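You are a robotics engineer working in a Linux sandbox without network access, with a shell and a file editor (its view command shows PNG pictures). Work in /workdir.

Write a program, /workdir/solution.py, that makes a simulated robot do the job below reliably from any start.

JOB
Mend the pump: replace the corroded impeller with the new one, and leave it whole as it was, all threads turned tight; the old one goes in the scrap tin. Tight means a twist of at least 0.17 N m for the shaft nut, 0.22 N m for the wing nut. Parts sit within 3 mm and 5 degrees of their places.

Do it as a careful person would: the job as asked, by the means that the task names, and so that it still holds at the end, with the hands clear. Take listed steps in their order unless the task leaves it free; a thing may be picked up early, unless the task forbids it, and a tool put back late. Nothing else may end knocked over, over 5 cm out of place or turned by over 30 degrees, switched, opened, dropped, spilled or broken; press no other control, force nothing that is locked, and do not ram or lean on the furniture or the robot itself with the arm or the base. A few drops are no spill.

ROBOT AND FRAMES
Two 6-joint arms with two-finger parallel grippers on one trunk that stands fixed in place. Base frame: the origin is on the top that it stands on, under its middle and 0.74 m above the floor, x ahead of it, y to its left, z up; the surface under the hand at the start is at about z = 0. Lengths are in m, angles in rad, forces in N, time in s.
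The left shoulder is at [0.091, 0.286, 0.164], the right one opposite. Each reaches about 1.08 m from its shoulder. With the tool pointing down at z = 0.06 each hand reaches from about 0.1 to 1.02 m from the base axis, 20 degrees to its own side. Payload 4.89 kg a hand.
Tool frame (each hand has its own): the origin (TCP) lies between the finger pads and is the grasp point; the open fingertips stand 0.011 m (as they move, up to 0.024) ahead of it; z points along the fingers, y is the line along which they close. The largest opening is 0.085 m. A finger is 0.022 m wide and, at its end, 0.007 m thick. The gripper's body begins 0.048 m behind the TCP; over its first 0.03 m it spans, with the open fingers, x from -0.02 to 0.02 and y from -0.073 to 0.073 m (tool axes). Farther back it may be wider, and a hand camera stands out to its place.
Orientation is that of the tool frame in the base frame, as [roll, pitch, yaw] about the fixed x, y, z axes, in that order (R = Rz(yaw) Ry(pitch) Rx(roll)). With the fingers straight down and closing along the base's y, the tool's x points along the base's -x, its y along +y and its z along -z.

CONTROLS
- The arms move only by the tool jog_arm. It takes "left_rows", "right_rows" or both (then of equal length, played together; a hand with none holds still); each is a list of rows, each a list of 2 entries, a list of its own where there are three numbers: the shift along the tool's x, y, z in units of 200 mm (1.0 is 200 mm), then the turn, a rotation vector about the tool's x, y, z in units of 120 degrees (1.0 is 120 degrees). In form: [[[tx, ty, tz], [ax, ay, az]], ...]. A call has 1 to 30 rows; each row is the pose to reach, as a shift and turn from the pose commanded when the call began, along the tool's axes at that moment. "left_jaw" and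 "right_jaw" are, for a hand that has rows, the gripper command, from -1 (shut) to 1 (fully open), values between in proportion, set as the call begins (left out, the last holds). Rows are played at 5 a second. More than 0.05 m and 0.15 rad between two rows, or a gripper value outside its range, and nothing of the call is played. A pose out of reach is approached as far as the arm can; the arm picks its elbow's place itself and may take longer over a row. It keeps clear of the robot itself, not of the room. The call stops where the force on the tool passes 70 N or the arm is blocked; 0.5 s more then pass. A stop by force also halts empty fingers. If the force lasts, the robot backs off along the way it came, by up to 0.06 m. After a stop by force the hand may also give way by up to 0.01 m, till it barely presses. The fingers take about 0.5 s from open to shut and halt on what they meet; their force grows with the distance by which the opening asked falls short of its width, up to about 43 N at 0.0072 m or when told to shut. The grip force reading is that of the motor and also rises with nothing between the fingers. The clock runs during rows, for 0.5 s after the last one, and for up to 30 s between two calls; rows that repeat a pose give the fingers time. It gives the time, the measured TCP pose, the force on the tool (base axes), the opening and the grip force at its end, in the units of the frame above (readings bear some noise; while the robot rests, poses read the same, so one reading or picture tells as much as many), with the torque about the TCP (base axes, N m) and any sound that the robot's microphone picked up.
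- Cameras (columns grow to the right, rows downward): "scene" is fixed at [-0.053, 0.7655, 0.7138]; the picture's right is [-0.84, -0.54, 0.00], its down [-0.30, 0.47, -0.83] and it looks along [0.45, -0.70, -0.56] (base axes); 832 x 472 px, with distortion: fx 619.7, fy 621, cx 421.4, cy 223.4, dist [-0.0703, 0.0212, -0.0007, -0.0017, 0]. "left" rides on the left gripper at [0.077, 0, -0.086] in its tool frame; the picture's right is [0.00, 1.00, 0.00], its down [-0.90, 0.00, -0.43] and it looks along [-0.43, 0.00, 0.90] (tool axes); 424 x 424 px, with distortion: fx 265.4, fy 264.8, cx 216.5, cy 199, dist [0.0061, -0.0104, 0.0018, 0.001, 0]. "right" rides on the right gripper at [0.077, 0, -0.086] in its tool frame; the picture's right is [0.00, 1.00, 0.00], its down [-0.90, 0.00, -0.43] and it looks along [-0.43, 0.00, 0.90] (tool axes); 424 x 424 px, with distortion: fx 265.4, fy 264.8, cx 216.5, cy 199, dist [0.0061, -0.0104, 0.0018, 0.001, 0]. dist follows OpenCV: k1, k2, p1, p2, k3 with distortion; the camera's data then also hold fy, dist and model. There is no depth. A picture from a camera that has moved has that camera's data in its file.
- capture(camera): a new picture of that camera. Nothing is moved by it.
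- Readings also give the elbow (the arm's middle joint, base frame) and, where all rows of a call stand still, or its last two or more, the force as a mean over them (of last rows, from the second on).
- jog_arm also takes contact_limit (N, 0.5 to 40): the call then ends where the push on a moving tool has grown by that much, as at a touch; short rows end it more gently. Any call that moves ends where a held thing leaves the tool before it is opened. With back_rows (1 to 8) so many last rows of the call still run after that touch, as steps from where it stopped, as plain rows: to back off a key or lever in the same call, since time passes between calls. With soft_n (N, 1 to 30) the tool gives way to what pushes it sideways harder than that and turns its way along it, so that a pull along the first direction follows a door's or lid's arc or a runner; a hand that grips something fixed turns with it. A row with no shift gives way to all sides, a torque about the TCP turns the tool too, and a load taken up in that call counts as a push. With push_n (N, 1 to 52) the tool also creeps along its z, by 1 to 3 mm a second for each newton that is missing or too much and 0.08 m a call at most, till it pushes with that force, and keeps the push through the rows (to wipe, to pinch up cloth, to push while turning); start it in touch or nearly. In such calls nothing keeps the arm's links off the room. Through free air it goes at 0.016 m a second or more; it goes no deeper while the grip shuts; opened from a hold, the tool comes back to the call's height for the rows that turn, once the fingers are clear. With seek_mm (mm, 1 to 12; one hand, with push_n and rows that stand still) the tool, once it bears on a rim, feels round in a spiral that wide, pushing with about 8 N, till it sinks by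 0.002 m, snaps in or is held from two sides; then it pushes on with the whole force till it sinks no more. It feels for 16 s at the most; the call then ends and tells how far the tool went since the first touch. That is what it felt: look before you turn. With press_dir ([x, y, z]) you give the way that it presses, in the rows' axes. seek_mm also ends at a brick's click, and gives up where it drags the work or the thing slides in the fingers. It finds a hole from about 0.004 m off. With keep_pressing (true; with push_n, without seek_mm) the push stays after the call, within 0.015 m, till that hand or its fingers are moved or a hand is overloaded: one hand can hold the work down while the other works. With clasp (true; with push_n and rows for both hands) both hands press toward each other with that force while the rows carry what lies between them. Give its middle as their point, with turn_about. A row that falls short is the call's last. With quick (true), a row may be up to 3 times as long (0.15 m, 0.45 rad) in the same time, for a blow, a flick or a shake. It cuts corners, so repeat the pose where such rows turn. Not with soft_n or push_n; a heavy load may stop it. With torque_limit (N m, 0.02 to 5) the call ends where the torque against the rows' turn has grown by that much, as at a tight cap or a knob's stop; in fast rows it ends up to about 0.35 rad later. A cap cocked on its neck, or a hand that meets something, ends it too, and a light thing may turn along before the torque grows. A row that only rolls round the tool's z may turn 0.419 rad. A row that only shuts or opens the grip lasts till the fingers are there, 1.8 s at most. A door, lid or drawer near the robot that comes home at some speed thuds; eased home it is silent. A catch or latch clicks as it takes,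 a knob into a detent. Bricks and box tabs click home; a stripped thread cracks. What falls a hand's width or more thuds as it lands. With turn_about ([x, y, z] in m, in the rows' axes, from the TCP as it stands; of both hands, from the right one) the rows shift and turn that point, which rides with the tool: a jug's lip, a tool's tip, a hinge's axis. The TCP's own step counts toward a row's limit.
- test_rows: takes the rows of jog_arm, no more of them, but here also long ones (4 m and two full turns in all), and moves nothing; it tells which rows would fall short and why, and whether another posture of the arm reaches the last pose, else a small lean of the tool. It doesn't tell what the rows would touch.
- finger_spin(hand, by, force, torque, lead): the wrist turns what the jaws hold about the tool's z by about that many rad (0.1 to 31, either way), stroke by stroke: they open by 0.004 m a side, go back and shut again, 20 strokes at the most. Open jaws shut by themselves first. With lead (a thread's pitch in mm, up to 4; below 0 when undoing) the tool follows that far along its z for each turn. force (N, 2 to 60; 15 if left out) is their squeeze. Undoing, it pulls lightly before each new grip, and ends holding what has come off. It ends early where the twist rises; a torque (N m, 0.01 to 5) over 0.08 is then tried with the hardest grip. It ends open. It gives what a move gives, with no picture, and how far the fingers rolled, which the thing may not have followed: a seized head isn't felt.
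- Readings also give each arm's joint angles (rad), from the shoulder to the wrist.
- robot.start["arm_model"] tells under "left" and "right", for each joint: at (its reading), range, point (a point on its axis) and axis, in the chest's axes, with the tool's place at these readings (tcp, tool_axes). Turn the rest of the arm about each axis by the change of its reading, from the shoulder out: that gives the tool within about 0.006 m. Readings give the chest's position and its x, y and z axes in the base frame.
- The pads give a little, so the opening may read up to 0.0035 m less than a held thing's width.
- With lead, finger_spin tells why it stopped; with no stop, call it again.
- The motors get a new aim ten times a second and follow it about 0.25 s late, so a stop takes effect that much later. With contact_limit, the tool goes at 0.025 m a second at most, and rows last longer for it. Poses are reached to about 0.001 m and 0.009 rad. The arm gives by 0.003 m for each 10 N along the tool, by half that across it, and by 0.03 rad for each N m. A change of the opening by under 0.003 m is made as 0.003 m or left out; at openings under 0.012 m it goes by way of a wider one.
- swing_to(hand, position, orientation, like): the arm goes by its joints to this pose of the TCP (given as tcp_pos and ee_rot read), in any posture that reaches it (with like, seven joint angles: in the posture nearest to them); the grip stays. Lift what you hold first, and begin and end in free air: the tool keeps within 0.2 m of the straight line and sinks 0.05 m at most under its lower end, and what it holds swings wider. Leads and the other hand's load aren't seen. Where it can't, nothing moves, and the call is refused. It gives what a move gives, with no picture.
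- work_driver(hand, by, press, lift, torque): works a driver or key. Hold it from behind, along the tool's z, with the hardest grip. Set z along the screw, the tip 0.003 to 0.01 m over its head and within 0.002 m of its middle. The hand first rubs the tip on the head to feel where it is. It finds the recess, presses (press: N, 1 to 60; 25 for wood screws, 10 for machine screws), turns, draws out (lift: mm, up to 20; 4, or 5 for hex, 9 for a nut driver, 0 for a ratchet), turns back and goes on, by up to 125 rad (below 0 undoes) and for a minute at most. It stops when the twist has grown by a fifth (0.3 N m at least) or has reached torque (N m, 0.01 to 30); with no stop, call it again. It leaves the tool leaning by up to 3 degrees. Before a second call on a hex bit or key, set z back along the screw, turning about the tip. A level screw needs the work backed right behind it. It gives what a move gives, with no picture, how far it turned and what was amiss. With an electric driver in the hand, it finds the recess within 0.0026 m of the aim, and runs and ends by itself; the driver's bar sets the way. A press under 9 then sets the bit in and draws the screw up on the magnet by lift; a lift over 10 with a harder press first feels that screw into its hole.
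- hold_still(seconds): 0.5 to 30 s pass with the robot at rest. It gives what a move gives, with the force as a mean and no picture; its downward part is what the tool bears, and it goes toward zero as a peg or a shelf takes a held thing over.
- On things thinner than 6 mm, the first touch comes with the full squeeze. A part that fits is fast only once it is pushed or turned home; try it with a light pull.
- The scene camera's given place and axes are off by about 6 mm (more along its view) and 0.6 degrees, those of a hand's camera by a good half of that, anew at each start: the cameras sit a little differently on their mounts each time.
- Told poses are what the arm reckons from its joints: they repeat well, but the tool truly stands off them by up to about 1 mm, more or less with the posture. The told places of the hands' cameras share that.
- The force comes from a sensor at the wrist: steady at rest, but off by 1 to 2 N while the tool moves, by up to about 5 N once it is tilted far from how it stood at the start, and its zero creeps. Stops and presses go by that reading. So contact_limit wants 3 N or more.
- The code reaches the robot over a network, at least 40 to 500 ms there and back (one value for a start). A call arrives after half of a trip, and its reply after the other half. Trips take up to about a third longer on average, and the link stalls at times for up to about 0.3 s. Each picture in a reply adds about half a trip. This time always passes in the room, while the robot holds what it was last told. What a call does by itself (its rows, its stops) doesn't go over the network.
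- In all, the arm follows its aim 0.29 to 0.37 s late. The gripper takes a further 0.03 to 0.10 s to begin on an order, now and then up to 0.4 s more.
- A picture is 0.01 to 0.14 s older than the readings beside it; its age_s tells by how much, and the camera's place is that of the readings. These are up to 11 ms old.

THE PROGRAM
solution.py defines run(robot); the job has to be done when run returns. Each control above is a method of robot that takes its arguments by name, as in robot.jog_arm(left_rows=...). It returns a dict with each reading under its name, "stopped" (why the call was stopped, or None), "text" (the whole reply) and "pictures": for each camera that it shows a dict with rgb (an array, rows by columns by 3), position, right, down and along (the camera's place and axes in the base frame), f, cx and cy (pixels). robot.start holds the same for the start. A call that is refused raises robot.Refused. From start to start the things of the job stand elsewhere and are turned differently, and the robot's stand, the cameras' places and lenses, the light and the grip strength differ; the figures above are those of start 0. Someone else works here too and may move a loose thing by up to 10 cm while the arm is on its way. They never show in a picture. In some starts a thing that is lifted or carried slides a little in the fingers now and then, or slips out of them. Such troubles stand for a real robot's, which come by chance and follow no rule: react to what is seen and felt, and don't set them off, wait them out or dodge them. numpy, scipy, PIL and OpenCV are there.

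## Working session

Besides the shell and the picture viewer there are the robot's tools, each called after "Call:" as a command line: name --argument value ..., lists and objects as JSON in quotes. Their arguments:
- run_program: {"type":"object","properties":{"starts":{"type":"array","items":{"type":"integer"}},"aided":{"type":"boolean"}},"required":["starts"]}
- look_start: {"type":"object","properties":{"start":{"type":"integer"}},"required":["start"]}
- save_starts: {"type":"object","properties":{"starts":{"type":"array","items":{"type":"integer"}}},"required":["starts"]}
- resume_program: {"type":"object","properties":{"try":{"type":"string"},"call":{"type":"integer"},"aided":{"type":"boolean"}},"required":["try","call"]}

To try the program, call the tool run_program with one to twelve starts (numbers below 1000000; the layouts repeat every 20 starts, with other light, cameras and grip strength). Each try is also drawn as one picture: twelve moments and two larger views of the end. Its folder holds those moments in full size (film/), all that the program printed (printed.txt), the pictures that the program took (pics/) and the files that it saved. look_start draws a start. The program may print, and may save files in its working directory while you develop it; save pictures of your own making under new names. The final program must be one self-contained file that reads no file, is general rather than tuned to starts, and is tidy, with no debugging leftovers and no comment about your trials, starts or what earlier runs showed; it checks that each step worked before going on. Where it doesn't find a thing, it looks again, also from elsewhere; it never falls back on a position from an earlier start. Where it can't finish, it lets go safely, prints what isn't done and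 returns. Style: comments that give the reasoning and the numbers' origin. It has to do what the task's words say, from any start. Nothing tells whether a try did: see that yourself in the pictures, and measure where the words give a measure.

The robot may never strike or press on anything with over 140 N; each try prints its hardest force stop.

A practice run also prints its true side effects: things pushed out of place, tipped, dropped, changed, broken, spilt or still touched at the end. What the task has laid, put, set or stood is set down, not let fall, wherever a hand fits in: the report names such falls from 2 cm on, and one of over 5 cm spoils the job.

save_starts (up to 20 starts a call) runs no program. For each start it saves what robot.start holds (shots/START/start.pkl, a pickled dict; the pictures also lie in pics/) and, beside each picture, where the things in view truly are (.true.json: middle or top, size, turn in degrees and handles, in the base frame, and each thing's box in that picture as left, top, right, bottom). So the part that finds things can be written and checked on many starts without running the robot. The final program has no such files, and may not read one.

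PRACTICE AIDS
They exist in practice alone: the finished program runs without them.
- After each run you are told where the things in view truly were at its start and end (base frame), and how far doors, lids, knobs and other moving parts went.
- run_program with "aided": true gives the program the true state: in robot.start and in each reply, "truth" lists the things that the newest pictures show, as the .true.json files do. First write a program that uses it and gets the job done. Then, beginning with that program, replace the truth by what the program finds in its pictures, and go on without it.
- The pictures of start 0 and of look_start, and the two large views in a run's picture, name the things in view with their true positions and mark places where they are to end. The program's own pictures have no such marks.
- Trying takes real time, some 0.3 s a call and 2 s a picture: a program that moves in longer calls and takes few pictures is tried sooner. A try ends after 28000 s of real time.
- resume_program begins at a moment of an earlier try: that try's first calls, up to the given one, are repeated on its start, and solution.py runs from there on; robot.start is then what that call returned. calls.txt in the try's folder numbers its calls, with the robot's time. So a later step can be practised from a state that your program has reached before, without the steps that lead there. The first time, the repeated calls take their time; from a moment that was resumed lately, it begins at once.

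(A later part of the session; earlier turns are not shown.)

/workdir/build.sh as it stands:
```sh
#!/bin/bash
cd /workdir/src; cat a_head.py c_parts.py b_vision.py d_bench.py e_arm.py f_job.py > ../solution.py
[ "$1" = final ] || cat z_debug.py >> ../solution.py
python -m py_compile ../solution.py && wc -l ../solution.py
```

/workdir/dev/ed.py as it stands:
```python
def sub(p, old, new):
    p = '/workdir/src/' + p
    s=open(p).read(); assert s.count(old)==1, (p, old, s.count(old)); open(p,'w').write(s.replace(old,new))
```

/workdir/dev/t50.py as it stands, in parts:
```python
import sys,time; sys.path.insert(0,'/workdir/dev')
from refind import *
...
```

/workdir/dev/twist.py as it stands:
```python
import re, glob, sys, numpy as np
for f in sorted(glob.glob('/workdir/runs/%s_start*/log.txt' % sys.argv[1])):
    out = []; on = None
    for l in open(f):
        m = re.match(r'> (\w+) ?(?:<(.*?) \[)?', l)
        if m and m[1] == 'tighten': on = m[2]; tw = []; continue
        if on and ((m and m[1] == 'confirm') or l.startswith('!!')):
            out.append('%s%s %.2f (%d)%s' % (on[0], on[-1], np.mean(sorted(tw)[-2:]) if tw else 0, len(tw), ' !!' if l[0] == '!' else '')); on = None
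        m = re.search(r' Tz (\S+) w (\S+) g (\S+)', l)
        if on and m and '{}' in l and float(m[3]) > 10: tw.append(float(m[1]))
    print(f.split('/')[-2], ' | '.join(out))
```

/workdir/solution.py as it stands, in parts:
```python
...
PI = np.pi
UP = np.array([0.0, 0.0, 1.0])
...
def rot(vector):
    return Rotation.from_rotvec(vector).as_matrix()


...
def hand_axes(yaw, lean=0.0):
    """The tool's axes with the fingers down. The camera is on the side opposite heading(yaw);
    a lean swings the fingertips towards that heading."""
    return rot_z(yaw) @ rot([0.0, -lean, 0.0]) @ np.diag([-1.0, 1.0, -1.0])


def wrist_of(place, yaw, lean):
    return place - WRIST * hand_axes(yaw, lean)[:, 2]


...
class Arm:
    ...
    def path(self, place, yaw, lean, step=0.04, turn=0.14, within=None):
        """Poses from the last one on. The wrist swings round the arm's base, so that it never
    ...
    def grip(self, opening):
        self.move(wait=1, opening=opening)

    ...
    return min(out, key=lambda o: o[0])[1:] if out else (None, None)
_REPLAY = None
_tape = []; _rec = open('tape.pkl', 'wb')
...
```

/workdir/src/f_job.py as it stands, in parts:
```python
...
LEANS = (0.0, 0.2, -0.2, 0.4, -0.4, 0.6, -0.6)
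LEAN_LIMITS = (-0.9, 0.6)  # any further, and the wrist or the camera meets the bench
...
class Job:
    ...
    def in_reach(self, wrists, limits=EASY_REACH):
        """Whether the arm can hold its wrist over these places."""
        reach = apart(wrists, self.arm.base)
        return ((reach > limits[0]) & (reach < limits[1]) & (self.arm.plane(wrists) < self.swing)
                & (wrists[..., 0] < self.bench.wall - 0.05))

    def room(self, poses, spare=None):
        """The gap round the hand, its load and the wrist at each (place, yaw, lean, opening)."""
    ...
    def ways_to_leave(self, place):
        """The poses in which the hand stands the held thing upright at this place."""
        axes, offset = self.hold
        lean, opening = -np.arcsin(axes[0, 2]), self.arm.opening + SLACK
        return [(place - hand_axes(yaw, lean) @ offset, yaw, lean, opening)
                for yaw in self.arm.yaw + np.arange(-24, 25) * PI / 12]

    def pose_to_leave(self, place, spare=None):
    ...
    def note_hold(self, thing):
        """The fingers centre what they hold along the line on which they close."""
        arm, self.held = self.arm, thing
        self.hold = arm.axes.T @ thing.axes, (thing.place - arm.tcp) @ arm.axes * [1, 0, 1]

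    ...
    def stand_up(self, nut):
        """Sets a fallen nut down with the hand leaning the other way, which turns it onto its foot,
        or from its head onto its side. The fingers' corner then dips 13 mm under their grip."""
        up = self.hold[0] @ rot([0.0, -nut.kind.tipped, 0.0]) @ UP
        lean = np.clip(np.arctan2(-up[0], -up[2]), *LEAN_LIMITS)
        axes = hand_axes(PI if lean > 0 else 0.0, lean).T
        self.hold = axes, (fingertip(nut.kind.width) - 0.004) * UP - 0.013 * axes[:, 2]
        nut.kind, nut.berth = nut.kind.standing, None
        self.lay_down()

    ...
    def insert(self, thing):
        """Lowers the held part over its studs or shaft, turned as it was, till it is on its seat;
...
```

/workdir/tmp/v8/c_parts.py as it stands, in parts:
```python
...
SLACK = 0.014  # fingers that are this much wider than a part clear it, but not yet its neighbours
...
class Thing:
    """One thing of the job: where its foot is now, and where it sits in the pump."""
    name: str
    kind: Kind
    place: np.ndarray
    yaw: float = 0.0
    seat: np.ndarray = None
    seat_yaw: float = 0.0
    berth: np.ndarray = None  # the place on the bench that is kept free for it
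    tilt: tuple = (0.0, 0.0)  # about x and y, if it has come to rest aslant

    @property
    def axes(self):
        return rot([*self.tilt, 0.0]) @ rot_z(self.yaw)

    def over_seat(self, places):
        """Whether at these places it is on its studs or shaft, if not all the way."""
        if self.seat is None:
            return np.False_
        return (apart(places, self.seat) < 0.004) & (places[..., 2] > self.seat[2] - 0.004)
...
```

```bash
cd /workdir && python dev/twist.py 037; grep -H "!!" runs/037*/log.txt | grep -v 1018 | cut -c10-110; echo; awk '/^> put_on <wing nut 3/{p=1} p' runs/037_start1018/log.txt | grep "!!\|^FOUND\|^LOCATE\|^> stand_up\|^> grasp\|^SEE\|jaw': -1\|^> set_down" | sed 's/wing nut 3/w3/; s/the commanded.*//; s/ F \[.*\] Tz [^ ]*//; s/  */ /g' | cut -c1-150
```

```text
037_start1001 st 0.34 (17) | w1 0.68 (10) | w2 0.67 (23) | w3 0.77 (22)
037_start1018 st 0.41 (18)
037_start1059 st 0.36 (16) | w1 0.73 (11) | w2 0.79 (23) | w3 0.69 (20)
037_start1077 st 0.39 (16) | w1 0.73 (10) | w2 0.85 (24) | w3 0.73 (22)
037_start1090 st 0.39 (17) | w1 0.80 (11) | w2 0.78 (24) | w3 0.69 (20)
037_start1133 st 0.43 (17) | w1 0.72 (10) | w2 0.67 (22) | w3 0.73 (20)
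037_start1143 st 0.34 (15) | w1 0.75 (12) | w2 0.90 (24) | w3 0.66 (19)
037_start1149 st 0.46 (9) | w1 0.65 (10) | w2 0.90 (25) | w3 0.70 (20)
start1059/log.txt:!! Setback: the fingers did not close on the new impeller
start1059/log.txt:!! Setback: the shaft nut is not held square
start1090/log.txt:!! Setback: the shaft nut has slid in the fingers
start1090/log.txt:!! Setback: stopped in row 12 (left hand): the held thing left the tool; the comman
start1090/log.txt:!! Setback: the shaft nut has fallen over
start1090/log.txt:!! Setback: the shaft nut has fallen over
start1090/log.txt:!! Setback: the wing nut 2 has slid in the fingers
start1133/log.txt:!! Setback: the fingers did not close on the diffuser plate
start1143/log.txt:!! Setback: the shaft nut has slid in the fingers
start1149/log.txt:!! Setback: the new impeller does not go in
start1149/log.txt:!! Setback: the shaft nut has slid in the fingers
start1149/log.txt:!! Setback: the diffuser plate is not held square

SEE w3 True pic 487 agree 0.73 [0.5096 0.6695 0. ] 0.892 moved [-0.2 0. ] 
> grasp <w3 [0.5096 0.6695 0. ] 0.892> 0.8919 0.0000
#490 t=1095.3 l r3 {'jaw': -1.0} [0.5093 0.67 0.0265] y0.894 w 0.0179 g 38.4 
SEE w3 True pic 491 agree 0.60 [0.5095 0.6704 0. ] 0.887 moved [-0.1 0.9] 
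!! Setback: stopped in row 15 (left hand): the held thing left the tool; 
LOCATE 0.59 t118 [ 0.436 0.322 -0.001] -0.43 | 0.42 t90 [ 0.437 0.322 -0.004] -0.45 | 0.15 t0 [0.441 0.32 0.011] 2.23 | 0.09 t0 [0.357 0.121 0.152] 2.
LOCATE 0.63 t118 [ 0.436 0.322 -0.001] -0.43 | 0.48 t90 [ 0.436 0.322 -0.003] -0.45 | 0.14 t0 [0.433 0.312 0.002] 1.38
FOUND <w3 [0.4364 0.3217 0. ] -0.430> [0. 0.] fitted False tipped 118 
SEE w3 True pic 515 agree 0.85 [0.4364 0.3221 0. ] -0.423 moved [0. 0.4] 
> grasp <w3 [0.4364 0.3221 0. ] -0.423> -0.4233 0.0000
#518 t=1141.3 l r3 {'jaw': -1.0} [0.4369 0.3224 0.0242] y-0.421 w 0.0361 g 38.7 
SEE w3 True pic 519 agree 0.55 [0.437 0.3225 0. ] -0.448 moved [0.6 0.4] 
> stand_up <w3 [0.437 0.3225 0. ] -0.448>
> set_down [0.4349 0.3615 0.0249] 0.0000
SEE w3 True pic 526 agree 0.26 [0.4229 0.3602 0. ] 1.609 moved [ 2.6 -0.1] 
!! Setback: the w3 has fallen over
LOCATE 0.61 t118 [ 0.41 0.359 -0.001] 0.08 | 0.44 t90 [ 0.41 0.359 -0.005] 0.09 | 0.13 t0 [0.411 0.358 0.022] 3.07 | 0.00 t0 [0.249 0.081 0.163] 0.04
LOCATE 0.62 t118 [ 0.41 0.359 -0.001] 0.07 | 0.48 t90 [ 0.41 0.359 -0.006] 0.07 | 0.16 t0 [0.412 0.347 0.003] 2.08
FOUND <w3 [0.4097 0.3587 0. ] 0.073> [0. 0.] fitted False tipped 118 
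SEE w3 True pic 546 agree 0.85 [0.41 0.3593 0. ] 0.085 moved [0.3 0.6] 
> grasp <w3 [0.41 0.3593 0. ] 0.085> 0.0848 0.0000
#549 t=1196.0 l r3 {'jaw': -1.0} [0.4103 0.3593 0.0244] y0.083 w 0.0361 g 38.8 
SEE w3 True pic 550 agree 0.59 [0.4096 0.3594 0. ] 0.079 moved [-0.4 0.1] 
> stand_up <w3 [0.4096 0.3594 0. ] 0.079>
> set_down [0.4349 0.3613 0.0249] 0.0000
SEE w3 True pic 557 agree 0.23 [0.4229 0.3606 0. ] 1.488 moved [2.5 0.7] 
!! Setback: the w3 has fallen over
LOCATE 0.64 t118 [0.41 0.358 0. ] 0.10 | 0.48 t90 [ 0.41 0.358 -0.005] 0.11 | 0.11 t0 [0.416 0.36 0.004] 2.24 | 0.00 t0 [0.249 0.081 0.163] -0.08
LOCATE 0.63 t118 [ 0.409 0.359 -0. ] 0.12 | 0.46 t90 [ 0.409 0.359 -0.005] 0.11 | 0.14 t0 [0.415 0.359 0.003] 1.65
FOUND <w3 [0.4094 0.3586 0. ] 0.124> [-0. 0.] fitted False tipped 118 
SEE w3 True pic 577 agree 0.83 [0.4093 0.3589 0. ] 0.124 moved [-0.1 0.3] 
> grasp <w3 [0.4093 0.3589 0. ] 0.124> 0.1244 0.0000
#580 t=1251.2 l r3 {'jaw': -1.0} [0.4098 0.359 0.0246] y0.125 w 0.0361 g 39.1 
SEE w3 True pic 581 agree 0.63 [0.4093 0.3592 0. ] 0.109 moved [-0. 0.3] 
> stand_up <w3 [0.4093 0.3592 0. ] 0.109>
> set_down [0.4349 0.3619 0.0249] 0.0000
SEE w3 True pic 588 agree 0.25 [0.4233 0.3607 0. ] -1.379 moved [ 3.4 -0.1] 
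!! Setback: the w3 has fallen over
LOCATE 0.62 t118 [ 0.41 0.359 -0. ] 0.09 | 0.46 t90 [ 0.41 0.359 -0.005] 0.10 | 0.14 t0 [0.413 0.346 0.004] -1.77 | 0.00 t0 [0.249 0.081 0.163] -2.95
LOCATE 0.62 t118 [ 0.41 0.359 -0. ] 0.09 | 0.46 t90 [ 0.41 0.359 -0.005] 0.09 | 0.13 t0 [0.416 0.36 0.005] -0.88
FOUND <w3 [0.4099 0.3587 0. ] 0.090> [0. 0.] fitted False tipped 118 
SEE w3 True pic 608 agree 0.82 [0.4098 0.3592 0. ] 0.097 moved [-0.1 0.6] 
> grasp <w3 [0.4098 0.3592 0. ] 0.097> 0.0967 0.0000
#611 t=1306.0 l r3 {'jaw': -1.0} [0.4095 0.3596 0.0247] y0.098 w 0.0361 g 38.8 
SEE w3 True pic 612 agree 0.64 [0.4096 0.3598 0. ] 0.094 moved [-0.2 0.6] 
> stand_up <w3 [0.4096 0.3598 0. ] 0.094>
> set_down [0.4349 0.3614 0.0249] 0.0000
SEE w3 True pic 619 agree 0.21 [0.4226 0.3603 0. ] -1.249 moved [2.5 0.5] 
!! Setback: the w3 has fallen over
LOCATE 0.63 t118 [ 0.41 0.359 -0.001] 0.09 | 0.47 t90 [ 0.41 0.359 -0.006] 0.09 | 0.12 t0 [0.416 0.359 0.003] -0.21 | 0.00 t0 [0.249 0.081 0.163] -2.8
LOCATE 0.64 t118 [ 0.41 0.359 -0. ] 0.09 | 0.47 t90 [ 0.41 0.359 -0.005] 0.10 | 0.13 t0 [0.416 0.359 0.001] -0.28
FOUND <w3 [0.4095 0.3587 0. ] 0.094> [0. 0.] fitted False tipped 118 
SEE w3 True pic 639 agree 0.82 [0.4096 0.3589 0. ] 0.100 moved [0.1 0.3] 
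> grasp <w3 [0.4096 0.3589 0. ] 0.100> 0.0995 0.0000
#642 t=1360.9 l r3 {'jaw': -1.0} [0.4095 0.3588 0.0245] y0.098 w 0.0361 g 38.5 
SEE w3 True pic 643 agree 0.63 [0.4092 0.359 0. ] 0.089 moved [-0.3 0.1] 
> stand_up <w3 [0.4092 0.359 0. ] 0.089>
> set_down [0.4349 0.3615 0.0249] 0.0000
SEE w3 True pic 650 agree 0.21 [0.4233 0.3601 0. ] -1.358 moved [3.6 0. ] 
!! Setback: the w3 has fallen over
LOCATE 0.62 t118 [ 0.41 0.359 -0. ] 0.09 | 0.48 t90 [ 0.41 0.359 -0.005] 0.10 | 0.12 t0 [0.417 0.359 0.002] -0.24 | 0.00 t0 [0.249 0.081 0.163] -2.93
LOCATE 0.63 t118 [ 0.41 0.358 -0.001] 0.11 | 0.47 t90 [ 0.409 0.358 -0.005] 0.11 | 0.15 t0 [0.416 0.359 0.003] -0.91
FOUND <w3 [0.4095 0.3585 0. ] 0.106> [-0. 0.] fitted False tipped 118 
SEE w3 True pic 670 agree 0.84 [0.4095 0.3589 0. ] 0.117 moved [0. 0.4] 
> grasp <w3 [0.4095 0.3589 0. ] 0.117> 0.1169 0.0000
#673 t=1414.7 l r3 {'jaw': -1.0} [0.4096 0.3588 0.0245] y0.116 w 0.0361 g 38.7 
SEE w3 True pic 674 agree 0.60 [0.4097 0.359 0. ] 0.113 moved [0.1 0.1] 
> stand_up <w3 [0.4097 0.359 0. ] 0.113>
> set_down [0.4349 0.3617 0.0249] 0.0000
SEE w3 False pic 681 agree 0.19 [0.42 0.3604 0. ] 0.116 moved [0. 0.] 
LOCATE 0.62 t118 [ 0.41 0.359 -0.001] 0.12 | 0.48 t90 [ 0.41 0.359 -0.006] 0.11 | 0.10 t0 [0.417 0.36 0.002] -0.25 | 0.00 t0 [0.249 0.081 0.163] -1.45
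LOCATE 0.64 t118 [ 0.41 0.359 -0. ] 0.12 | 0.48 t90 [ 0.41 0.359 -0.005] 0.12 | 0.13 t0 [0.409 0.357 0.029] -0.30
FOUND <w3 [0.41 0.3595 0. ] 0.118> [-0. 0.] fitted False tipped 118 
!! Setback: the w3 has fallen over
LOCATE 0.64 t118 [ 0.41 0.359 -0. ] 0.12 | 0.47 t90 [ 0.41 0.36 -0.005] 0.11 | 0.15 t0 [0.416 0.36 0.002] -1.47 | 0.00 t0 [0.249 0.081 0.163] -1.45
LOCATE 0.64 t118 [ 0.41 0.359 -0. ] 0.11 | 0.47 t90 [ 0.41 0.359 -0.005] 0.12 | 0.13 t0 [0.41 0.359 0.026] -0.18
FOUND <w3 [0.4099 0.3593 0. ] 0.114> [-0. 0.] fitted False tipped 118 
SEE w3 True pic 716 agree 0.83 [0.4098 0.3599 0. ] 0.123 moved [-0.1 0.6] 
> grasp <w3 [0.4098 0.3599 0. ] 0.123> 0.1228 0.0000
#719 t=1495.9 l r3 {'jaw': -1.0} [0.4096 0.3601 0.0244] y0.128 w 0.0361 g 38.6 
SEE w3 True pic 720 agree 0.61 [0.4098 0.3604 0. ] 0.104 moved [-0. 0.5] 
> stand_up <w3 [0.4098 0.3604 0. ] 0.104>
> set_down [0.4349 0.3618 0.0249] 0.0000
SEE w3 True pic 727 agree 0.22 [0.4228 0.3613 0. ] 1.474 moved [2.8 1. ] 
!! Setback: the w3 has fallen over
LOCATE 0.61 t118 [ 0.41 0.359 -0.001] 0.16 | 0.51 t90 [ 0.41 0.359 -0.005] 0.16 | 0.11 t0 [0.416 0.36 0.002] 1.38 | 0.00 t0 [0.249 0.081 0.163] -0.10
LOCATE 0.62 t118 [0.41 0.359 0. ] 0.17 | 0.45 t90 [ 0.41 0.359 -0.005] 0.16 | 0.12 t0 [0.416 0.36 0.003] 1.26
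FOUND <w3 [0.4096 0.3588 0. ] 0.167> [-0. 0.] fitted False tipped 118 
SEE w3 True pic 747 agree 0.83 [0.4097 0.3593 0. ] 0.169 moved [0.1 0.5] 
> grasp <w3 [0.4097 0.3593 0. ] 0.169> 0.1689 0.0000
#750 t=1550.8 l r3 {'jaw': -1.0} [0.41 0.3596 0.0247] y0.168 w 0.0361 g 38.9 
SEE w3 True pic 751 agree 0.62 [0.4096 0.3597 0. ] 0.151 moved [-0.1 0.4] 
> stand_up <w3 [0.4096 0.3597 0. ] 0.151>
> set_down [0.4348 0.3625 0.0249] 0.0000
SEE w3 True pic 758 agree 0.24 [0.4216 0.3604 0. ] 1.524 moved [1.4 0.2] 
!! Setback: the w3 has fallen over
LOCATE 0.62 t118 [ 0.409 0.358 -0.001] 0.16 | 0.49 t90 [ 0.409 0.358 -0.005] 0.14 | 0.12 t0 [0.415 0.359 0.002] 2.96 | 0.00 t0 [0.249 0.081 0.163] -0.
LOCATE 0.63 t118 [ 0.409 0.358 -0.001] 0.16 | 0.46 t90 [ 0.408 0.358 -0.005] 0.16 | 0.15 t0 [0.415 0.359 0.003] 0.51
FOUND <w3 [0.4087 0.358 0. ] 0.161> [-0. 0.] fitted False tipped 118 
SEE w3 True pic 778 agree 0.84 [0.4085 0.3583 0. ] 0.169 moved [-0.2 0.3] 
> grasp <w3 [0.4085 0.3583 0. ] 0.169> 0.1691 0.0000
#781 t=1605.8 l r3 {'jaw': -1.0} [0.4085 0.3583 0.0247] y0.168 w 0.0361 g 38.9 
SEE w3 True pic 782 agree 0.62 [0.4084 0.3586 0. ] 0.153 moved [-0. 0.2] 
> stand_up <w3 [0.4084 0.3586 0. ] 0.153>
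> set_down [0.4348 0.3625 0.0249] 0.0000
SEE w3 True pic 789 agree 0.28 [0.4227 0.361 0. ] 0.925 moved [2.8 0.8] 
!! Setback: the w3 has fallen over
!! GiveUp: the w3 has fallen over
```

```bash
cd /workdir && cat > /tmp/e5.py <<'EOF'
import sys; sys.path.insert(0,'/workdir/dev')
from ed import sub
sub('c_parts.py','''    tilt: tuple = (0.0, 0.0)  # about x and y, if it has come to rest aslant
''','''    tilt: tuple = (0.0, 0.0)  # about x and y, if it has come to rest aslant
    shaky: bool = False       # it is being stood up, but not far enough to be sure to stay so
''')
sub('f_job.py','''        """The poses in which the hand stands the held thing upright at this place."""
        axes, offset = self.hold
        lean, opening = -np.arcsin(axes[0, 2]), self.arm.opening + SLACK
        return [(place - hand_axes(yaw, lean) @ offset, yaw, lean, opening)
                for yaw in self.arm.yaw + np.arange(-24, 25) * PI / 12]
''','''        """The poses in which the hand stands the held thing upright at this place. A nut that may
        fall back has to point so that the hand can then lean all the way to take it."""
        axes, offset = self.hold
        lean, opening = -np.arcsin(axes[0, 2]), self.arm.opening + SLACK
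        yaws = self.arm.yaw + np.arange(-24, 25) * PI / 12
        if self.held.shaky:
            regrips = [(place + self.held.kind.grip * UP, yaw + PI * (lean > 0), max(LEANS))
                       for yaw in yaws]
            roomy = self.room([(*pose, opening) for pose in regrips], self.held) > 0.01
            yaws = yaws[roomy & self.in_reach(np.array([wrist_of(*pose) for pose in regrips]))]
        return [(place - hand_axes(yaw, lean) @ offset, yaw, lean, opening) for yaw in yaws]
''')
sub('f_job.py','''        or from its head onto its side. The fingers' corner then dips 13 mm under their grip."""
        up = self.hold[0] @ rot([0.0, -nut.kind.tipped, 0.0]) @ UP
        lean = np.clip(np.arctan2(-up[0], -up[2]), *LEAN_LIMITS)
''','''        or from its head onto its side. The fingers' corner then dips 13 mm under their grip. The
        hand turns it by 1.5 rad at best; left over 0.7 rad from upright, it may fall back."""
        up = self.hold[0] @ rot([0.0, -nut.kind.tipped, 0.0]) @ UP
        needed = np.arctan2(-up[0], -up[2])
        lean = np.clip(needed, *LEAN_LIMITS)
        nut.shaky = abs(needed - lean) > 0.7 and abs(lean - self.arm.lean) < 1.4
''')
sub('f_job.py','''        arm, self.held = self.arm, thing
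''','''        arm, self.held, thing.shaky = self.arm, thing, False
''')
EOF
python /tmp/e5.py && ./build.sh && awk 'length > 100 {print FILENAME": "FNR}' src/[a-f]*.py; sed -i "s/^_REPLAY = None/_REPLAY = ('037_start1018', 519)/" solution.py; grep -n "^_REPLAY" solution.py; grep -E "^ *(518|519|520)\b" runs/037_start1018/calls.txt | cut -c1-120; grep -E "^#(518|519|520) " runs/037_start1018/log.txt | cut -c1-60; grep "SEE .*impeller\|!!" runs/037_start1149/log.txt | cut -c1-110 | awk 'NR<14 || NR>22' | head -24
```

```text
1667 ../solution.py
1577:_REPLAY = ('037_start1018', 519)
518 1141.3 s jog_arm
519 1141.3 s capture
520 1144.3 s jog_arm
#518 t=1141.3 l r3 {'jaw': -1.0} [0.4369 0.3224 0.0242] y-0.
#519 t=1141.3 capture m-c [0.5 0.3 0.1]
#520 t=1144.3 l r11 {'contact_limit': 15} [0.4365 0.322  0.0
SEE new impeller True pic 30 agree 0.64 [0.4969 0.1462 0.    ] -0.030 moved [196.9  46.2] 
SEE corroded impeller True pic 224 agree 0.84 [0.3401 0.1506 0.131 ] -0.000 moved [-0.   0.2] 
SEE corroded impeller True pic 228 agree 0.73 [0.34   0.1504 0.131 ] 0.033 moved [-0.1 -0.2] 
SEE corroded impeller True pic 230 agree 0.75 [0.3401 0.1505 0.1745] 0.003 moved [-0.3 -0.1] 
SEE corroded impeller True pic 240 agree 0.94 [ 0.3296 -0.1936  0.004 ] 0.003 moved [0.2 0. ] 
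SEE new impeller True pic 246 agree 0.73 [0.4985 0.1463 0.    ] 0.029 moved [1.6 0.1] 
SEE new impeller True pic 250 agree 0.75 [0.4985 0.1467 0.    ] 0.029 moved [-0.   0.4] 
SEE new impeller True pic 255 agree 0.70 [0.3392 0.1511 0.192 ] 1.568 moved [-0.6  1.2] 
SEE new impeller True pic 259 agree 0.71 [0.3407 0.15   0.1923] 1.568 moved [-0.1  0.1] 
SEE new impeller True pic 263 agree 0.65 [0.34   0.1506 0.1922] 1.559 moved [ 0.1 -0.6] 
SEE new impeller True pic 267 agree 0.66 [0.3406 0.1498 0.1918] 1.582 moved [-0.1  0.3] 
SEE new impeller True pic 271 agree 0.69 [0.3403 0.15   0.1927] 1.629 moved [0.1 0.4] 
SEE new impeller True pic 275 agree 0.71 [0.3396 0.1489 0.1936] 1.483 moved [-0.  -0.4] 
SEE new impeller True pic 315 agree 0.66 [0.3407 0.1491 0.1919] 1.595 moved [0.2 0.1] 
SEE new impeller True pic 319 agree 0.71 [0.3397 0.1501 0.1914] 1.728 moved [-0.  -0.1] 
!! Setback: the new impeller does not go in
SEE new impeller True pic 330 agree 0.74 [0.4992 0.1496 0.    ] -0.149 moved [-0.9 -1. ] 
SEE new impeller True pic 333 agree 0.68 [0.4996 0.1493 0.    ] -0.179 moved [ 0.5 -0.2] 
SEE new impeller True pic 337 agree 0.76 [0.4998 0.1493 0.    ] -0.178 moved [ 0.2 -0.1] 
SEE new impeller True pic 342 agree 0.75 [0.3398 0.1509 0.1916] 1.569 moved [0.1 0.5] 
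SEE new impeller True pic 347 agree 0.77 [0.34   0.1503 0.131 ] 1.623 moved [-0.1 -0.2] 
SEE new impeller True pic 349 agree 0.77 [0.3399 0.1501 0.131 ] 1.595 moved [-0.1 -0.1] 
SEE new impeller True pic 353 agree 0.67 [0.3404 0.1504 0.131 ] 1.592 moved [0.4 0.3] 
SEE new impeller True pic 359 agree 0.77 [0.3401 0.1503 0.131 ] 1.621 moved [-0.  -0.2] 
```

Call:
resume_program --try "037_start1018" --call 519

```text
start 1018: the program ran to its end; ended at 1492 s after 201 calls; force stops 0; side effects: none; picture: runs/038_start1018/film.png
truly, at the start (base frame, m): new impeller middle [0.112, 0.091, 0.013], turned 161.0 degrees; pump cover middle [0.304, 0.15, 0.181], turned -90.0 degrees; wing nut middle [0.364, 0.15, 0.174], turned -90.0 degrees; wing nut middle [0.253, 0.214, 0.174], turned -90.0 degrees; wing nut middle [0.253, 0.086, 0.174], turned -90.0 degrees; scrap tin top [0.28, -0.195, 0.004], turned -90.0 degrees; leaflet middle [0.533, 0.03, 0.133], turned -92.0 degrees
truly, at the end (base frame, m): pump cover middle [0.304, 0.15, 0.181], turned -90.0 degrees; wing nut middle [0.364, 0.15, 0.174], turned -155.0 degrees; wing nut middle [0.253, 0.214, 0.174], turned 31.0 degrees; wing nut middle [0.253, 0.086, 0.174], turned 8.0 degrees; corroded impeller middle [0.28, -0.195, 0.017], turned -90.0 degrees; scrap tin top [0.28, -0.195, 0.004], turned -90.0 degrees; leaflet middle [0.533, 0.03, 0.133], turned -92.0 degrees
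The pump is mended.
t 1492.3 calls 720
```

```bash
cd /workdir && mkdir -p tmp/v9 && cp src/*.py tmp/v9/ && ./build.sh final && (python -m pyflakes solution.py 2>&1 | head -5); grep -nE "open\(|pickle|truth|_REPLAY|import os|print\(" solution.py; grep -niE "trial|layout|earlier run|practice|debug|start [0-9]" solution.py; awk 'length > 100' solution.py | wc -l; grep -n -B3 "^# -----" solution.py | grep -cE "^[0-9]+-$"; md5sum solution.py
```

```text
1553 ../solution.py
python3.13: No module named pyflakes
1543:                print("While standing back:", trouble)
1550:        print("The pump is mended.")
1552:        print(f"Stopped: {trouble}. Not done: {'; '.join(job.to_do)}.")
0
10
0e1715b449b686da481b0ee26a445655  solution.py
```

Call:
run_program --starts '[148,149,150]'

```text
start 148: the program ran to its end; ended at 1234 s after 602 calls; force stops 0; side effects: none; picture: runs/039_start148/film.png
truly, at the start (base frame, m): new impeller middle [0.301, -0.103, 0.013], turned -66.0 degrees; diffuser plate middle [0.29, 0.1, 0.162], turned -90.0 degrees; pump cover middle [0.304, 0.1, 0.181], turned -90.0 degrees; shaft nut middle [0.29, 0.1, 0.165], turned -90.0 degrees; wing nut middle [0.364, 0.1, 0.174], turned -90.0 degrees; wing nut middle [0.253, 0.164, 0.174], turned -90.0 degrees; wing nut middle [0.253, 0.036, 0.174], turned -90.0 degrees; scrap tin top [0.151, -0.061, 0.004], turned 97.0 degrees; leaflet middle [0.565, -0.03, 0.133], turned -74.0 degrees
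truly, at the end (base frame, m): diffuser plate middle [0.29, 0.1, 0.162], turned -90.0 degrees; pump cover middle [0.305, 0.1, 0.181], turned -90.0 degrees; wing nut middle [0.364, 0.1, 0.174], turned -150.0 degrees; wing nut middle [0.253, 0.164, 0.174], turned 23.0 degrees; wing nut middle [0.253, 0.036, 0.174], turned 1.0 degrees; corroded impeller middle [0.151, -0.06, 0.017], turned -135.0 degrees; scrap tin top [0.151, -0.061, 0.004], turned 97.0 degrees; scrap tin middle [0.151, -0.061, 0.015], turned 97.0 degrees; leaflet middle [0.565, -0.03, 0.133], turned -74.0 degrees
The pump is mended.

start 149: the program ran to its end; ended at 1531 s after 693 calls; force stops 0; side effects: none; picture: runs/039_start149/film.png
truly, at the start (base frame, m): new impeller middle [0.498, 0.146, 0.013], turned -88.0 degrees; diffuser plate middle [0.34, 0.15, 0.162], turned -90.0 degrees; pump cover middle [0.354, 0.15, 0.181], turned -90.0 degrees; wing nut middle [0.414, 0.15, 0.174], turned -90.0 degrees; wing nut middle [0.303, 0.214, 0.174], turned -90.0 degrees; wing nut middle [0.303, 0.086, 0.174], turned -90.0 degrees; scrap tin top [0.33, -0.195, 0.004], turned -90.0 degrees; leaflet middle [0.573, -0.195, 0.133], turned -101.0 degrees
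truly, at the end (base frame, m): pump cover middle [0.355, 0.15, 0.181], turned -90.0 degrees; wing nut middle [0.414, 0.15, 0.174], turned -155.0 degrees; wing nut middle [0.303, 0.214, 0.174], turned 39.0 degrees; wing nut middle [0.303, 0.086, 0.174], turned 13.0 degrees; corroded impeller middle [0.329, -0.195, 0.017], turned -90.0 degrees; scrap tin top [0.33, -0.195, 0.004], turned -90.0 degrees
The pump is mended.

start 150: the program ran to its end; ended at 1266 s after 596 calls; force stops 0; side effects: none; picture: runs/039_start150/film.png
truly, at the start (base frame, m): new impeller middle [0.358, 0.048, 0.013], turned 129.0 degrees; pump cover middle [0.254, 0.15, 0.181], turned -90.0 degrees; wing nut middle [0.314, 0.15, 0.174], turned -90.0 degrees; wing nut middle [0.203, 0.214, 0.174], turned -90.0 degrees; wing nut middle [0.203, 0.086, 0.174], turned -90.0 degrees; scrap tin top [0.212, -0.011, 0.004], turned -14.0 degrees; leaflet middle [0.542, -0.071, 0.133], turned -85.0 degrees
truly, at the end (base frame, m): pump cover middle [0.255, 0.15, 0.181], turned -90.0 degrees; wing nut middle [0.314, 0.15, 0.174], turned -162.0 degrees; wing nut middle [0.203, 0.214, 0.174], turned 25.0 degrees; wing nut middle [0.203, 0.086, 0.174], turned -172.0 degrees; corroded impeller middle [0.211, -0.012, 0.017], turned 0.0 degrees; scrap tin top [0.212, -0.011, 0.004], turned -14.0 degrees; scrap tin middle [0.212, -0.011, 0.015], turned -14.0 degrees
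The pump is mended.
```

```bash
cd /workdir; md5sum solution.py; wc -l solution.py; ls runs | tail -5
```

```text
0e1715b449b686da481b0ee26a445655  solution.py
1553 solution.py
037_start1149
038_start1018
039_start148
039_start149
039_start150
```

Call:
run_program --starts '[151,152,153,154,155,156,157]'

```text
start 151: the program ran to its end; ended at 1457 s after 618 calls; force stops 0; side effects: none; picture: runs/040_start151/film.png
truly, at the start (base frame, m): new impeller middle [0.019, 0.112, 0.013], turned -23.0 degrees; diffuser plate middle [0.24, 0.2, 0.162], turned -90.0 degrees; pump cover middle [0.254, 0.2, 0.181], turned -90.0 degrees; shaft nut middle [0.24, 0.2, 0.165], turned -90.0 degrees; wing nut middle [0.314, 0.2, 0.174], turned -90.0 degrees; wing nut middle [0.203, 0.264, 0.174], turned -90.0 degrees; wing nut middle [0.203, 0.136, 0.174], turned -90.0 degrees; scrap tin top [0.226, -0.023, 0.004], turned 179.0 degrees; leaflet middle [0.474, 0.076, 0.133], turned -93.0 degrees
truly, at the end (base frame, m): pump cover middle [0.255, 0.2, 0.181], turned -90.0 degrees; wing nut middle [0.314, 0.2, 0.174], turned 21.0 degrees; wing nut middle [0.203, 0.264, 0.174], turned 37.0 degrees; wing nut middle [0.203, 0.136, 0.174], turned 11.0 degrees; corroded impeller middle [0.23, -0.023, 0.017], turned -93.0 degrees; scrap tin top [0.226, -0.023, 0.004], turned 179.0 degrees; scrap tin middle [0.226, -0.023, 0.015], turned 179.0 degrees; leaflet middle [0.474, 0.076, 0.133], turned -93.0 degrees
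The pump is mended.

start 152: the program ran to its end; ended at 1418 s after 583 calls; force stops 0; side effects: none; picture: runs/040_start152/film.png
truly, at the start (base frame, m): new impeller middle [0.146, -0.009, 0.013], turned 173.0 degrees; pump cover middle [0.204, 0.15, 0.181], turned -90.0 degrees; wing nut middle [0.264, 0.15, 0.174], turned -90.0 degrees; wing nut middle [0.153, 0.214, 0.174], turned -90.0 degrees; wing nut middle [0.153, 0.086, 0.174], turned -90.0 degrees; scrap tin top [0.18, -0.195, 0.004], turned -90.0 degrees; leaflet middle [0.447, -0.17, 0.133], turned -79.0 degrees
truly, at the end (base frame, m): diffuser plate middle [0.19, 0.15, 0.162], turned -90.0 degrees; pump cover middle [0.205, 0.15, 0.181], turned -90.0 degrees; wing nut middle [0.264, 0.15, 0.174], turned 14.0 degrees; wing nut middle [0.153, 0.214, 0.174], turned 22.0 degrees; wing nut middle [0.153, 0.086, 0.174], turned 177.0 degrees; corroded impeller middle [0.18, -0.194, 0.017], turned -105.0 degrees; scrap tin top [0.18, -0.195, 0.004], turned -90.0 degrees
The pump is mended.

start 153: the program ran to its end; ended at 1262 s after 587 calls; force stops 0; side effects: none; picture: runs/040_start153/film.png
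truly, at the start (base frame, m): new impeller middle [0.329, -0.003, 0.013], turned -165.0 degrees; diffuser plate middle [0.29, 0.15, 0.162], turned -90.0 degrees; pump cover middle [0.304, 0.15, 0.181], turned -90.0 degrees; shaft nut middle [0.29, 0.15, 0.165], turned -90.0 degrees; wing nut middle [0.364, 0.15, 0.174], turned -90.0 degrees; wing nut middle [0.253, 0.214, 0.174], turned -90.0 degrees; wing nut middle [0.253, 0.086, 0.174], turned -90.0 degrees; scrap tin top [0.202, -0.138, 0.004], turned 89.0 degrees; leaflet middle [0.538, -0.07, 0.133], turned -99.0 degrees
truly, at the end (base frame, m): pump cover middle [0.305, 0.15, 0.181], turned -90.0 degrees; wing nut middle [0.364, 0.15, 0.174], turned -166.0 degrees; wing nut middle [0.253, 0.214, 0.174], turned -142.0 degrees; wing nut middle [0.253, 0.086, 0.174], turned 10.0 degrees; corroded impeller middle [0.201, -0.139, 0.017], turned -90.0 degrees; scrap tin top [0.202, -0.138, 0.004], turned 89.0 degrees; scrap tin middle [0.202, -0.138, 0.015], turned 89.0 degrees; leaflet middle [0.538, -0.07, 0.133], turned -99.0 degrees
The pump is mended.

start 154: the program ran to its end; ended at 1434 s after 610 calls; force stops 0; side effects: none; picture: runs/040_start154/film.png
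truly, at the start (base frame, m): new impeller middle [0.395, 0.25, 0.013], turned -32.0 degrees; diffuser plate middle [0.34, 0.1, 0.162], turned -90.0 degrees; pump cover middle [0.354, 0.1, 0.181], turned -90.0 degrees; shaft nut middle [0.34, 0.1, 0.165], turned -90.0 degrees; wing nut middle [0.414, 0.1, 0.174], turned -90.0 degrees; wing nut middle [0.303, 0.164, 0.174], turned -90.0 degrees; wing nut middle [0.303, 0.036, 0.174], turned -90.0 degrees; scrap tin top [0.291, -0.165, 0.004], turned -9.0 degrees; leaflet middle [0.511, -0.245, 0.133], turned -83.0 degrees
truly, at the end (base frame, m): pump cover middle [0.355, 0.1, 0.181], turned -90.0 degrees; wing nut middle [0.414, 0.1, 0.174], turned -163.0 degrees; wing nut middle [0.303, 0.164, 0.174], turned 24.0 degrees; wing nut middle [0.303, 0.036, 0.174], turned -170.0 degrees; corroded impeller middle [0.291, -0.166, 0.017], turned -90.0 degrees; scrap tin top [0.291, -0.165, 0.004], turned -9.0 degrees; scrap tin middle [0.291, -0.165, 0.015], turned -9.0 degrees; leaflet middle [0.511, -0.245, 0.133], turned -83.0 degrees
The pump is mended.

start 155: the program ran to its end; ended at 1374 s after 580 calls; force stops 0; side effects: none; picture: runs/040_start155/film.png
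truly, at the start (base frame, m): new impeller middle [0.135, -0.048, 0.013], turned 169.0 degrees; diffuser plate middle [0.29, 0.1, 0.162], turned -90.0 degrees; pump cover middle [0.304, 0.1, 0.181], turned -90.0 degrees; shaft nut middle [0.29, 0.1, 0.165], turned -90.0 degrees; wing nut middle [0.364, 0.1, 0.174], turned -90.0 degrees; wing nut middle [0.253, 0.164, 0.174], turned -90.0 degrees; wing nut middle [0.253, 0.036, 0.174], turned -90.0 degrees; scrap tin top [0.298, -0.143, 0.004], turned 76.0 degrees; leaflet middle [0.524, -0.223, 0.133], turned -81.0 degrees; scrap tin middle [0.298, -0.143, 0.015], turned 76.0 degrees
truly, at the end (base frame, m): pump cover middle [0.305, 0.1, 0.181], turned -90.0 degrees; wing nut middle [0.364, 0.1, 0.174], turned -167.0 degrees; wing nut middle [0.253, 0.164, 0.174], turned 16.0 degrees; wing nut middle [0.253, 0.036, 0.174], turned -175.0 degrees; corroded impeller middle [0.298, -0.143, 0.017], turned -90.0 degrees; scrap tin top [0.298, -0.143, 0.004], turned 76.0 degrees; scrap tin middle [0.298, -0.143, 0.015], turned 76.0 degrees
The pump is mended.

start 156: the program ran to its end; ended at 1377 s after 587 calls; force stops 0; side effects: none; picture: runs/040_start156/film.png
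truly, at the start (base frame, m): new impeller middle [0.308, -0.056, 0.013], turned -118.0 degrees; diffuser plate middle [0.29, 0.15, 0.162], turned -90.0 degrees; pump cover middle [0.304, 0.15, 0.181], turned -90.0 degrees; shaft nut middle [0.29, 0.15, 0.165], turned -90.0 degrees; wing nut middle [0.364, 0.15, 0.174], turned -90.0 degrees; wing nut middle [0.253, 0.214, 0.174], turned -90.0 degrees; wing nut middle [0.253, 0.086, 0.174], turned -90.0 degrees; scrap tin top [0.28, -0.195, 0.004], turned -90.0 degrees; leaflet middle [0.501, 0.023, 0.133], turned -90.0 degrees
truly, at the end (base frame, m): pump cover middle [0.304, 0.15, 0.181], turned -90.0 degrees; wing nut middle [0.364, 0.15, 0.174], turned -162.0 degrees; wing nut middle [0.253, 0.214, 0.174], turned 39.0 degrees; wing nut middle [0.253, 0.086, 0.174], turned 9.0 degrees; corroded impeller middle [0.279, -0.196, 0.017], turned -90.0 degrees; scrap tin top [0.28, -0.195, 0.004], turned -90.0 degrees; leaflet middle [0.501, 0.023, 0.133], turned -90.0 degrees
The pump is mended.

start 157: the program ran to its end; ended at 1339 s after 636 calls; force stops 0; side effects: none; picture: runs/040_start157/film.png
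truly, at the start (base frame, m): new impeller middle [0.207, -0.032, 0.013], turned -124.0 degrees; diffuser plate middle [0.29, 0.15, 0.162], turned -90.0 degrees; pump cover middle [0.304, 0.15, 0.181], turned -90.0 degrees; shaft nut middle [0.29, 0.15, 0.165], turned -90.0 degrees; wing nut middle [0.364, 0.15, 0.174], turned -90.0 degrees; wing nut middle [0.253, 0.214, 0.174], turned -90.0 degrees; wing nut middle [0.253, 0.086, 0.174], turned -90.0 degrees; scrap tin top [0.28, -0.195, 0.004], turned -90.0 degrees; leaflet middle [0.56, -0.046, 0.133], turned -82.0 degrees
truly, at the end (base frame, m): pump cover middle [0.305, 0.15, 0.181], turned -90.0 degrees; wing nut middle [0.364, 0.15, 0.174], turned -160.0 degrees; wing nut middle [0.253, 0.214, 0.174], turned 28.0 degrees; wing nut middle [0.253, 0.086, 0.174], turned 10.0 degrees; corroded impeller middle [0.28, -0.195, 0.017], turned -90.0 degrees; scrap tin top [0.28, -0.195, 0.004], turned -90.0 degrees; leaflet middle [0.56, -0.046, 0.133], turned -82.0 degrees
The pump is mended.
```

```bash
cd /workdir; md5sum solution.py; head -c 600 runs/040_start157/calls.txt; echo; for d in runs/039_start* runs/040_start*; do echo "$d calls=$(wc -l < $d/calls.txt) left_tool=$(grep -ciE 'slip|left the|leaves' $d/calls.txt) thud=$(grep -ci 'thud' $d/calls.txt) crack=$(grep -ci 'crack' $d/calls.txt) spins=$(grep -c finger_spin $d/calls.txt)"; done; grep -hiE 'slip|thud|crack|left the' runs/039_start*/calls.txt runs/040_start*/calls.txt | cut -c1-200 | head -20
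```

```text
0e1715b449b686da481b0ee26a445655  solution.py
1 1.1 s jog_arm
2 5.5 s jog_arm
3 6.6 s jog_arm
4 8.1 s jog_arm
5 8.2 s capture
6 10.5 s jog_arm
7 10.6 s capture
8 12.8 s jog_arm
9 12.9 s capture
10 15.2 s jog_arm
11 15.3 s capture
12 17.5 s jog_arm
13 17.6 s capture
14 19.8 s jog_arm
15 20.0 s capture
16 21.8 s jog_arm
17 21.9 s capture
18 24.1 s jog_arm
19 24.3 s capture
20 27.5 s jog_arm
21 27.6 s capture
22 29.4 s jog_arm
23 31.2 s jog_arm
24 31.3 s capture
25 33.5 s jog_arm
26 33.6 s capture
27 35.9 s jog_arm
28 36.0 s capture
29 38.2 s jog_arm
30 38.3 s capture
31 47.1 s jog_arm
32 48.2 s jog_arm
33 48.3 s capture
34 50.0 s jog_arm
35
runs/039_start148 calls=602 left_tool=0 thud=0 crack=0 spins=0
runs/039_start149 calls=693 left_tool=0 thud=0 crack=0 spins=0
runs/039_start150 calls=596 left_tool=0 thud=0 crack=0 spins=0
runs/040_start151 calls=618 left_tool=0 thud=0 crack=0 spins=0
runs/040_start152 calls=583 left_tool=0 thud=0 crack=0 spins=0
runs/040_start153 calls=587 left_tool=0 thud=0 crack=0 spins=0
runs/040_start154 calls=610 left_tool=0 thud=0 crack=0 spins=0
runs/040_start155 calls=580 left_tool=0 thud=0 crack=0 spins=0
runs/040_start156 calls=587 left_tool=0 thud=0 crack=0 spins=0
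runs/040_start157 calls=636 left_tool=0 thud=0 crack=0 spins=0
```

View /workdir/runs/040_start157/film.png

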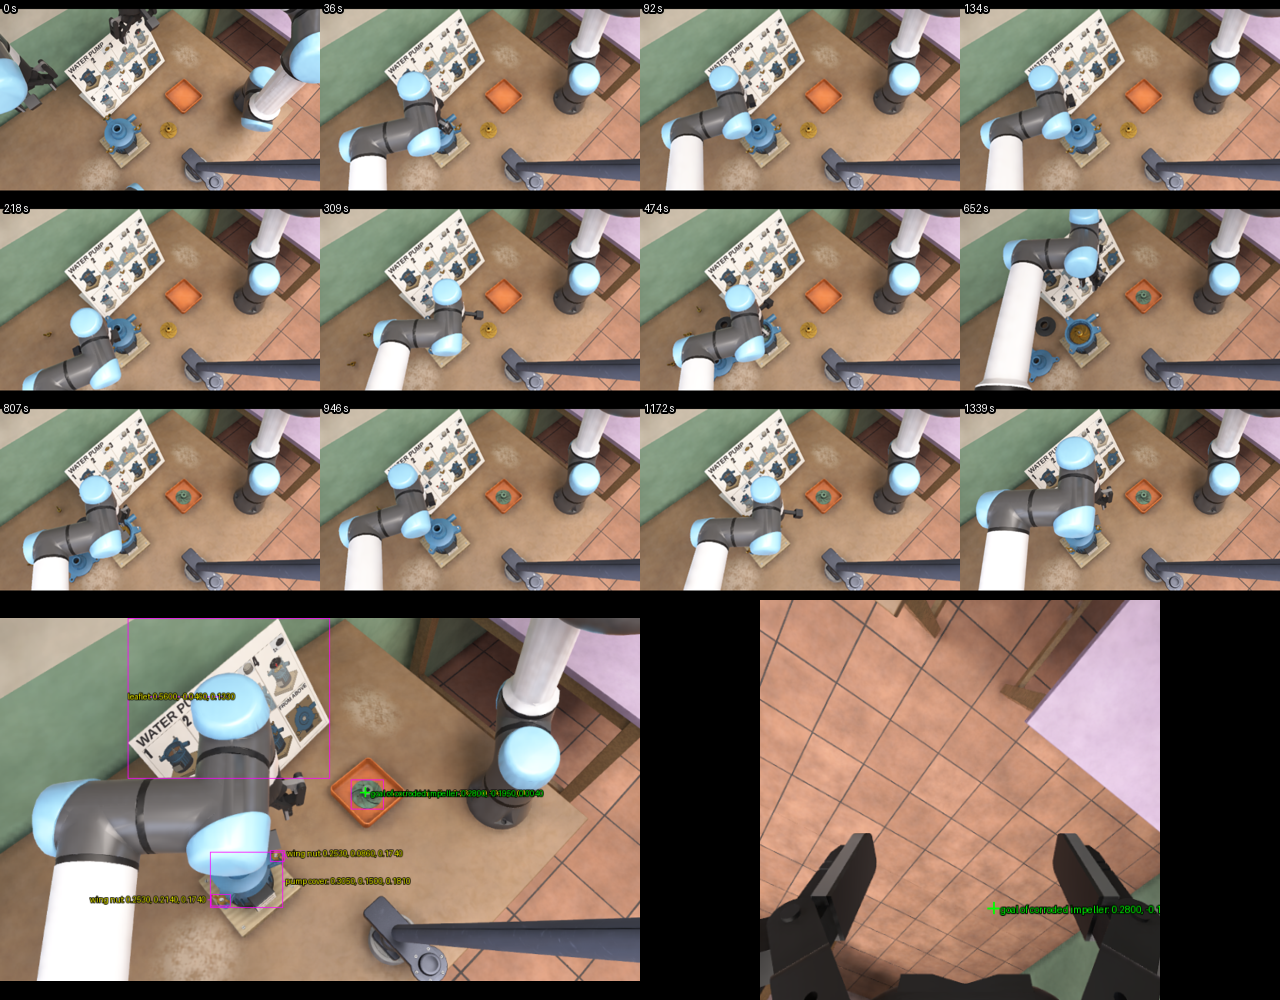

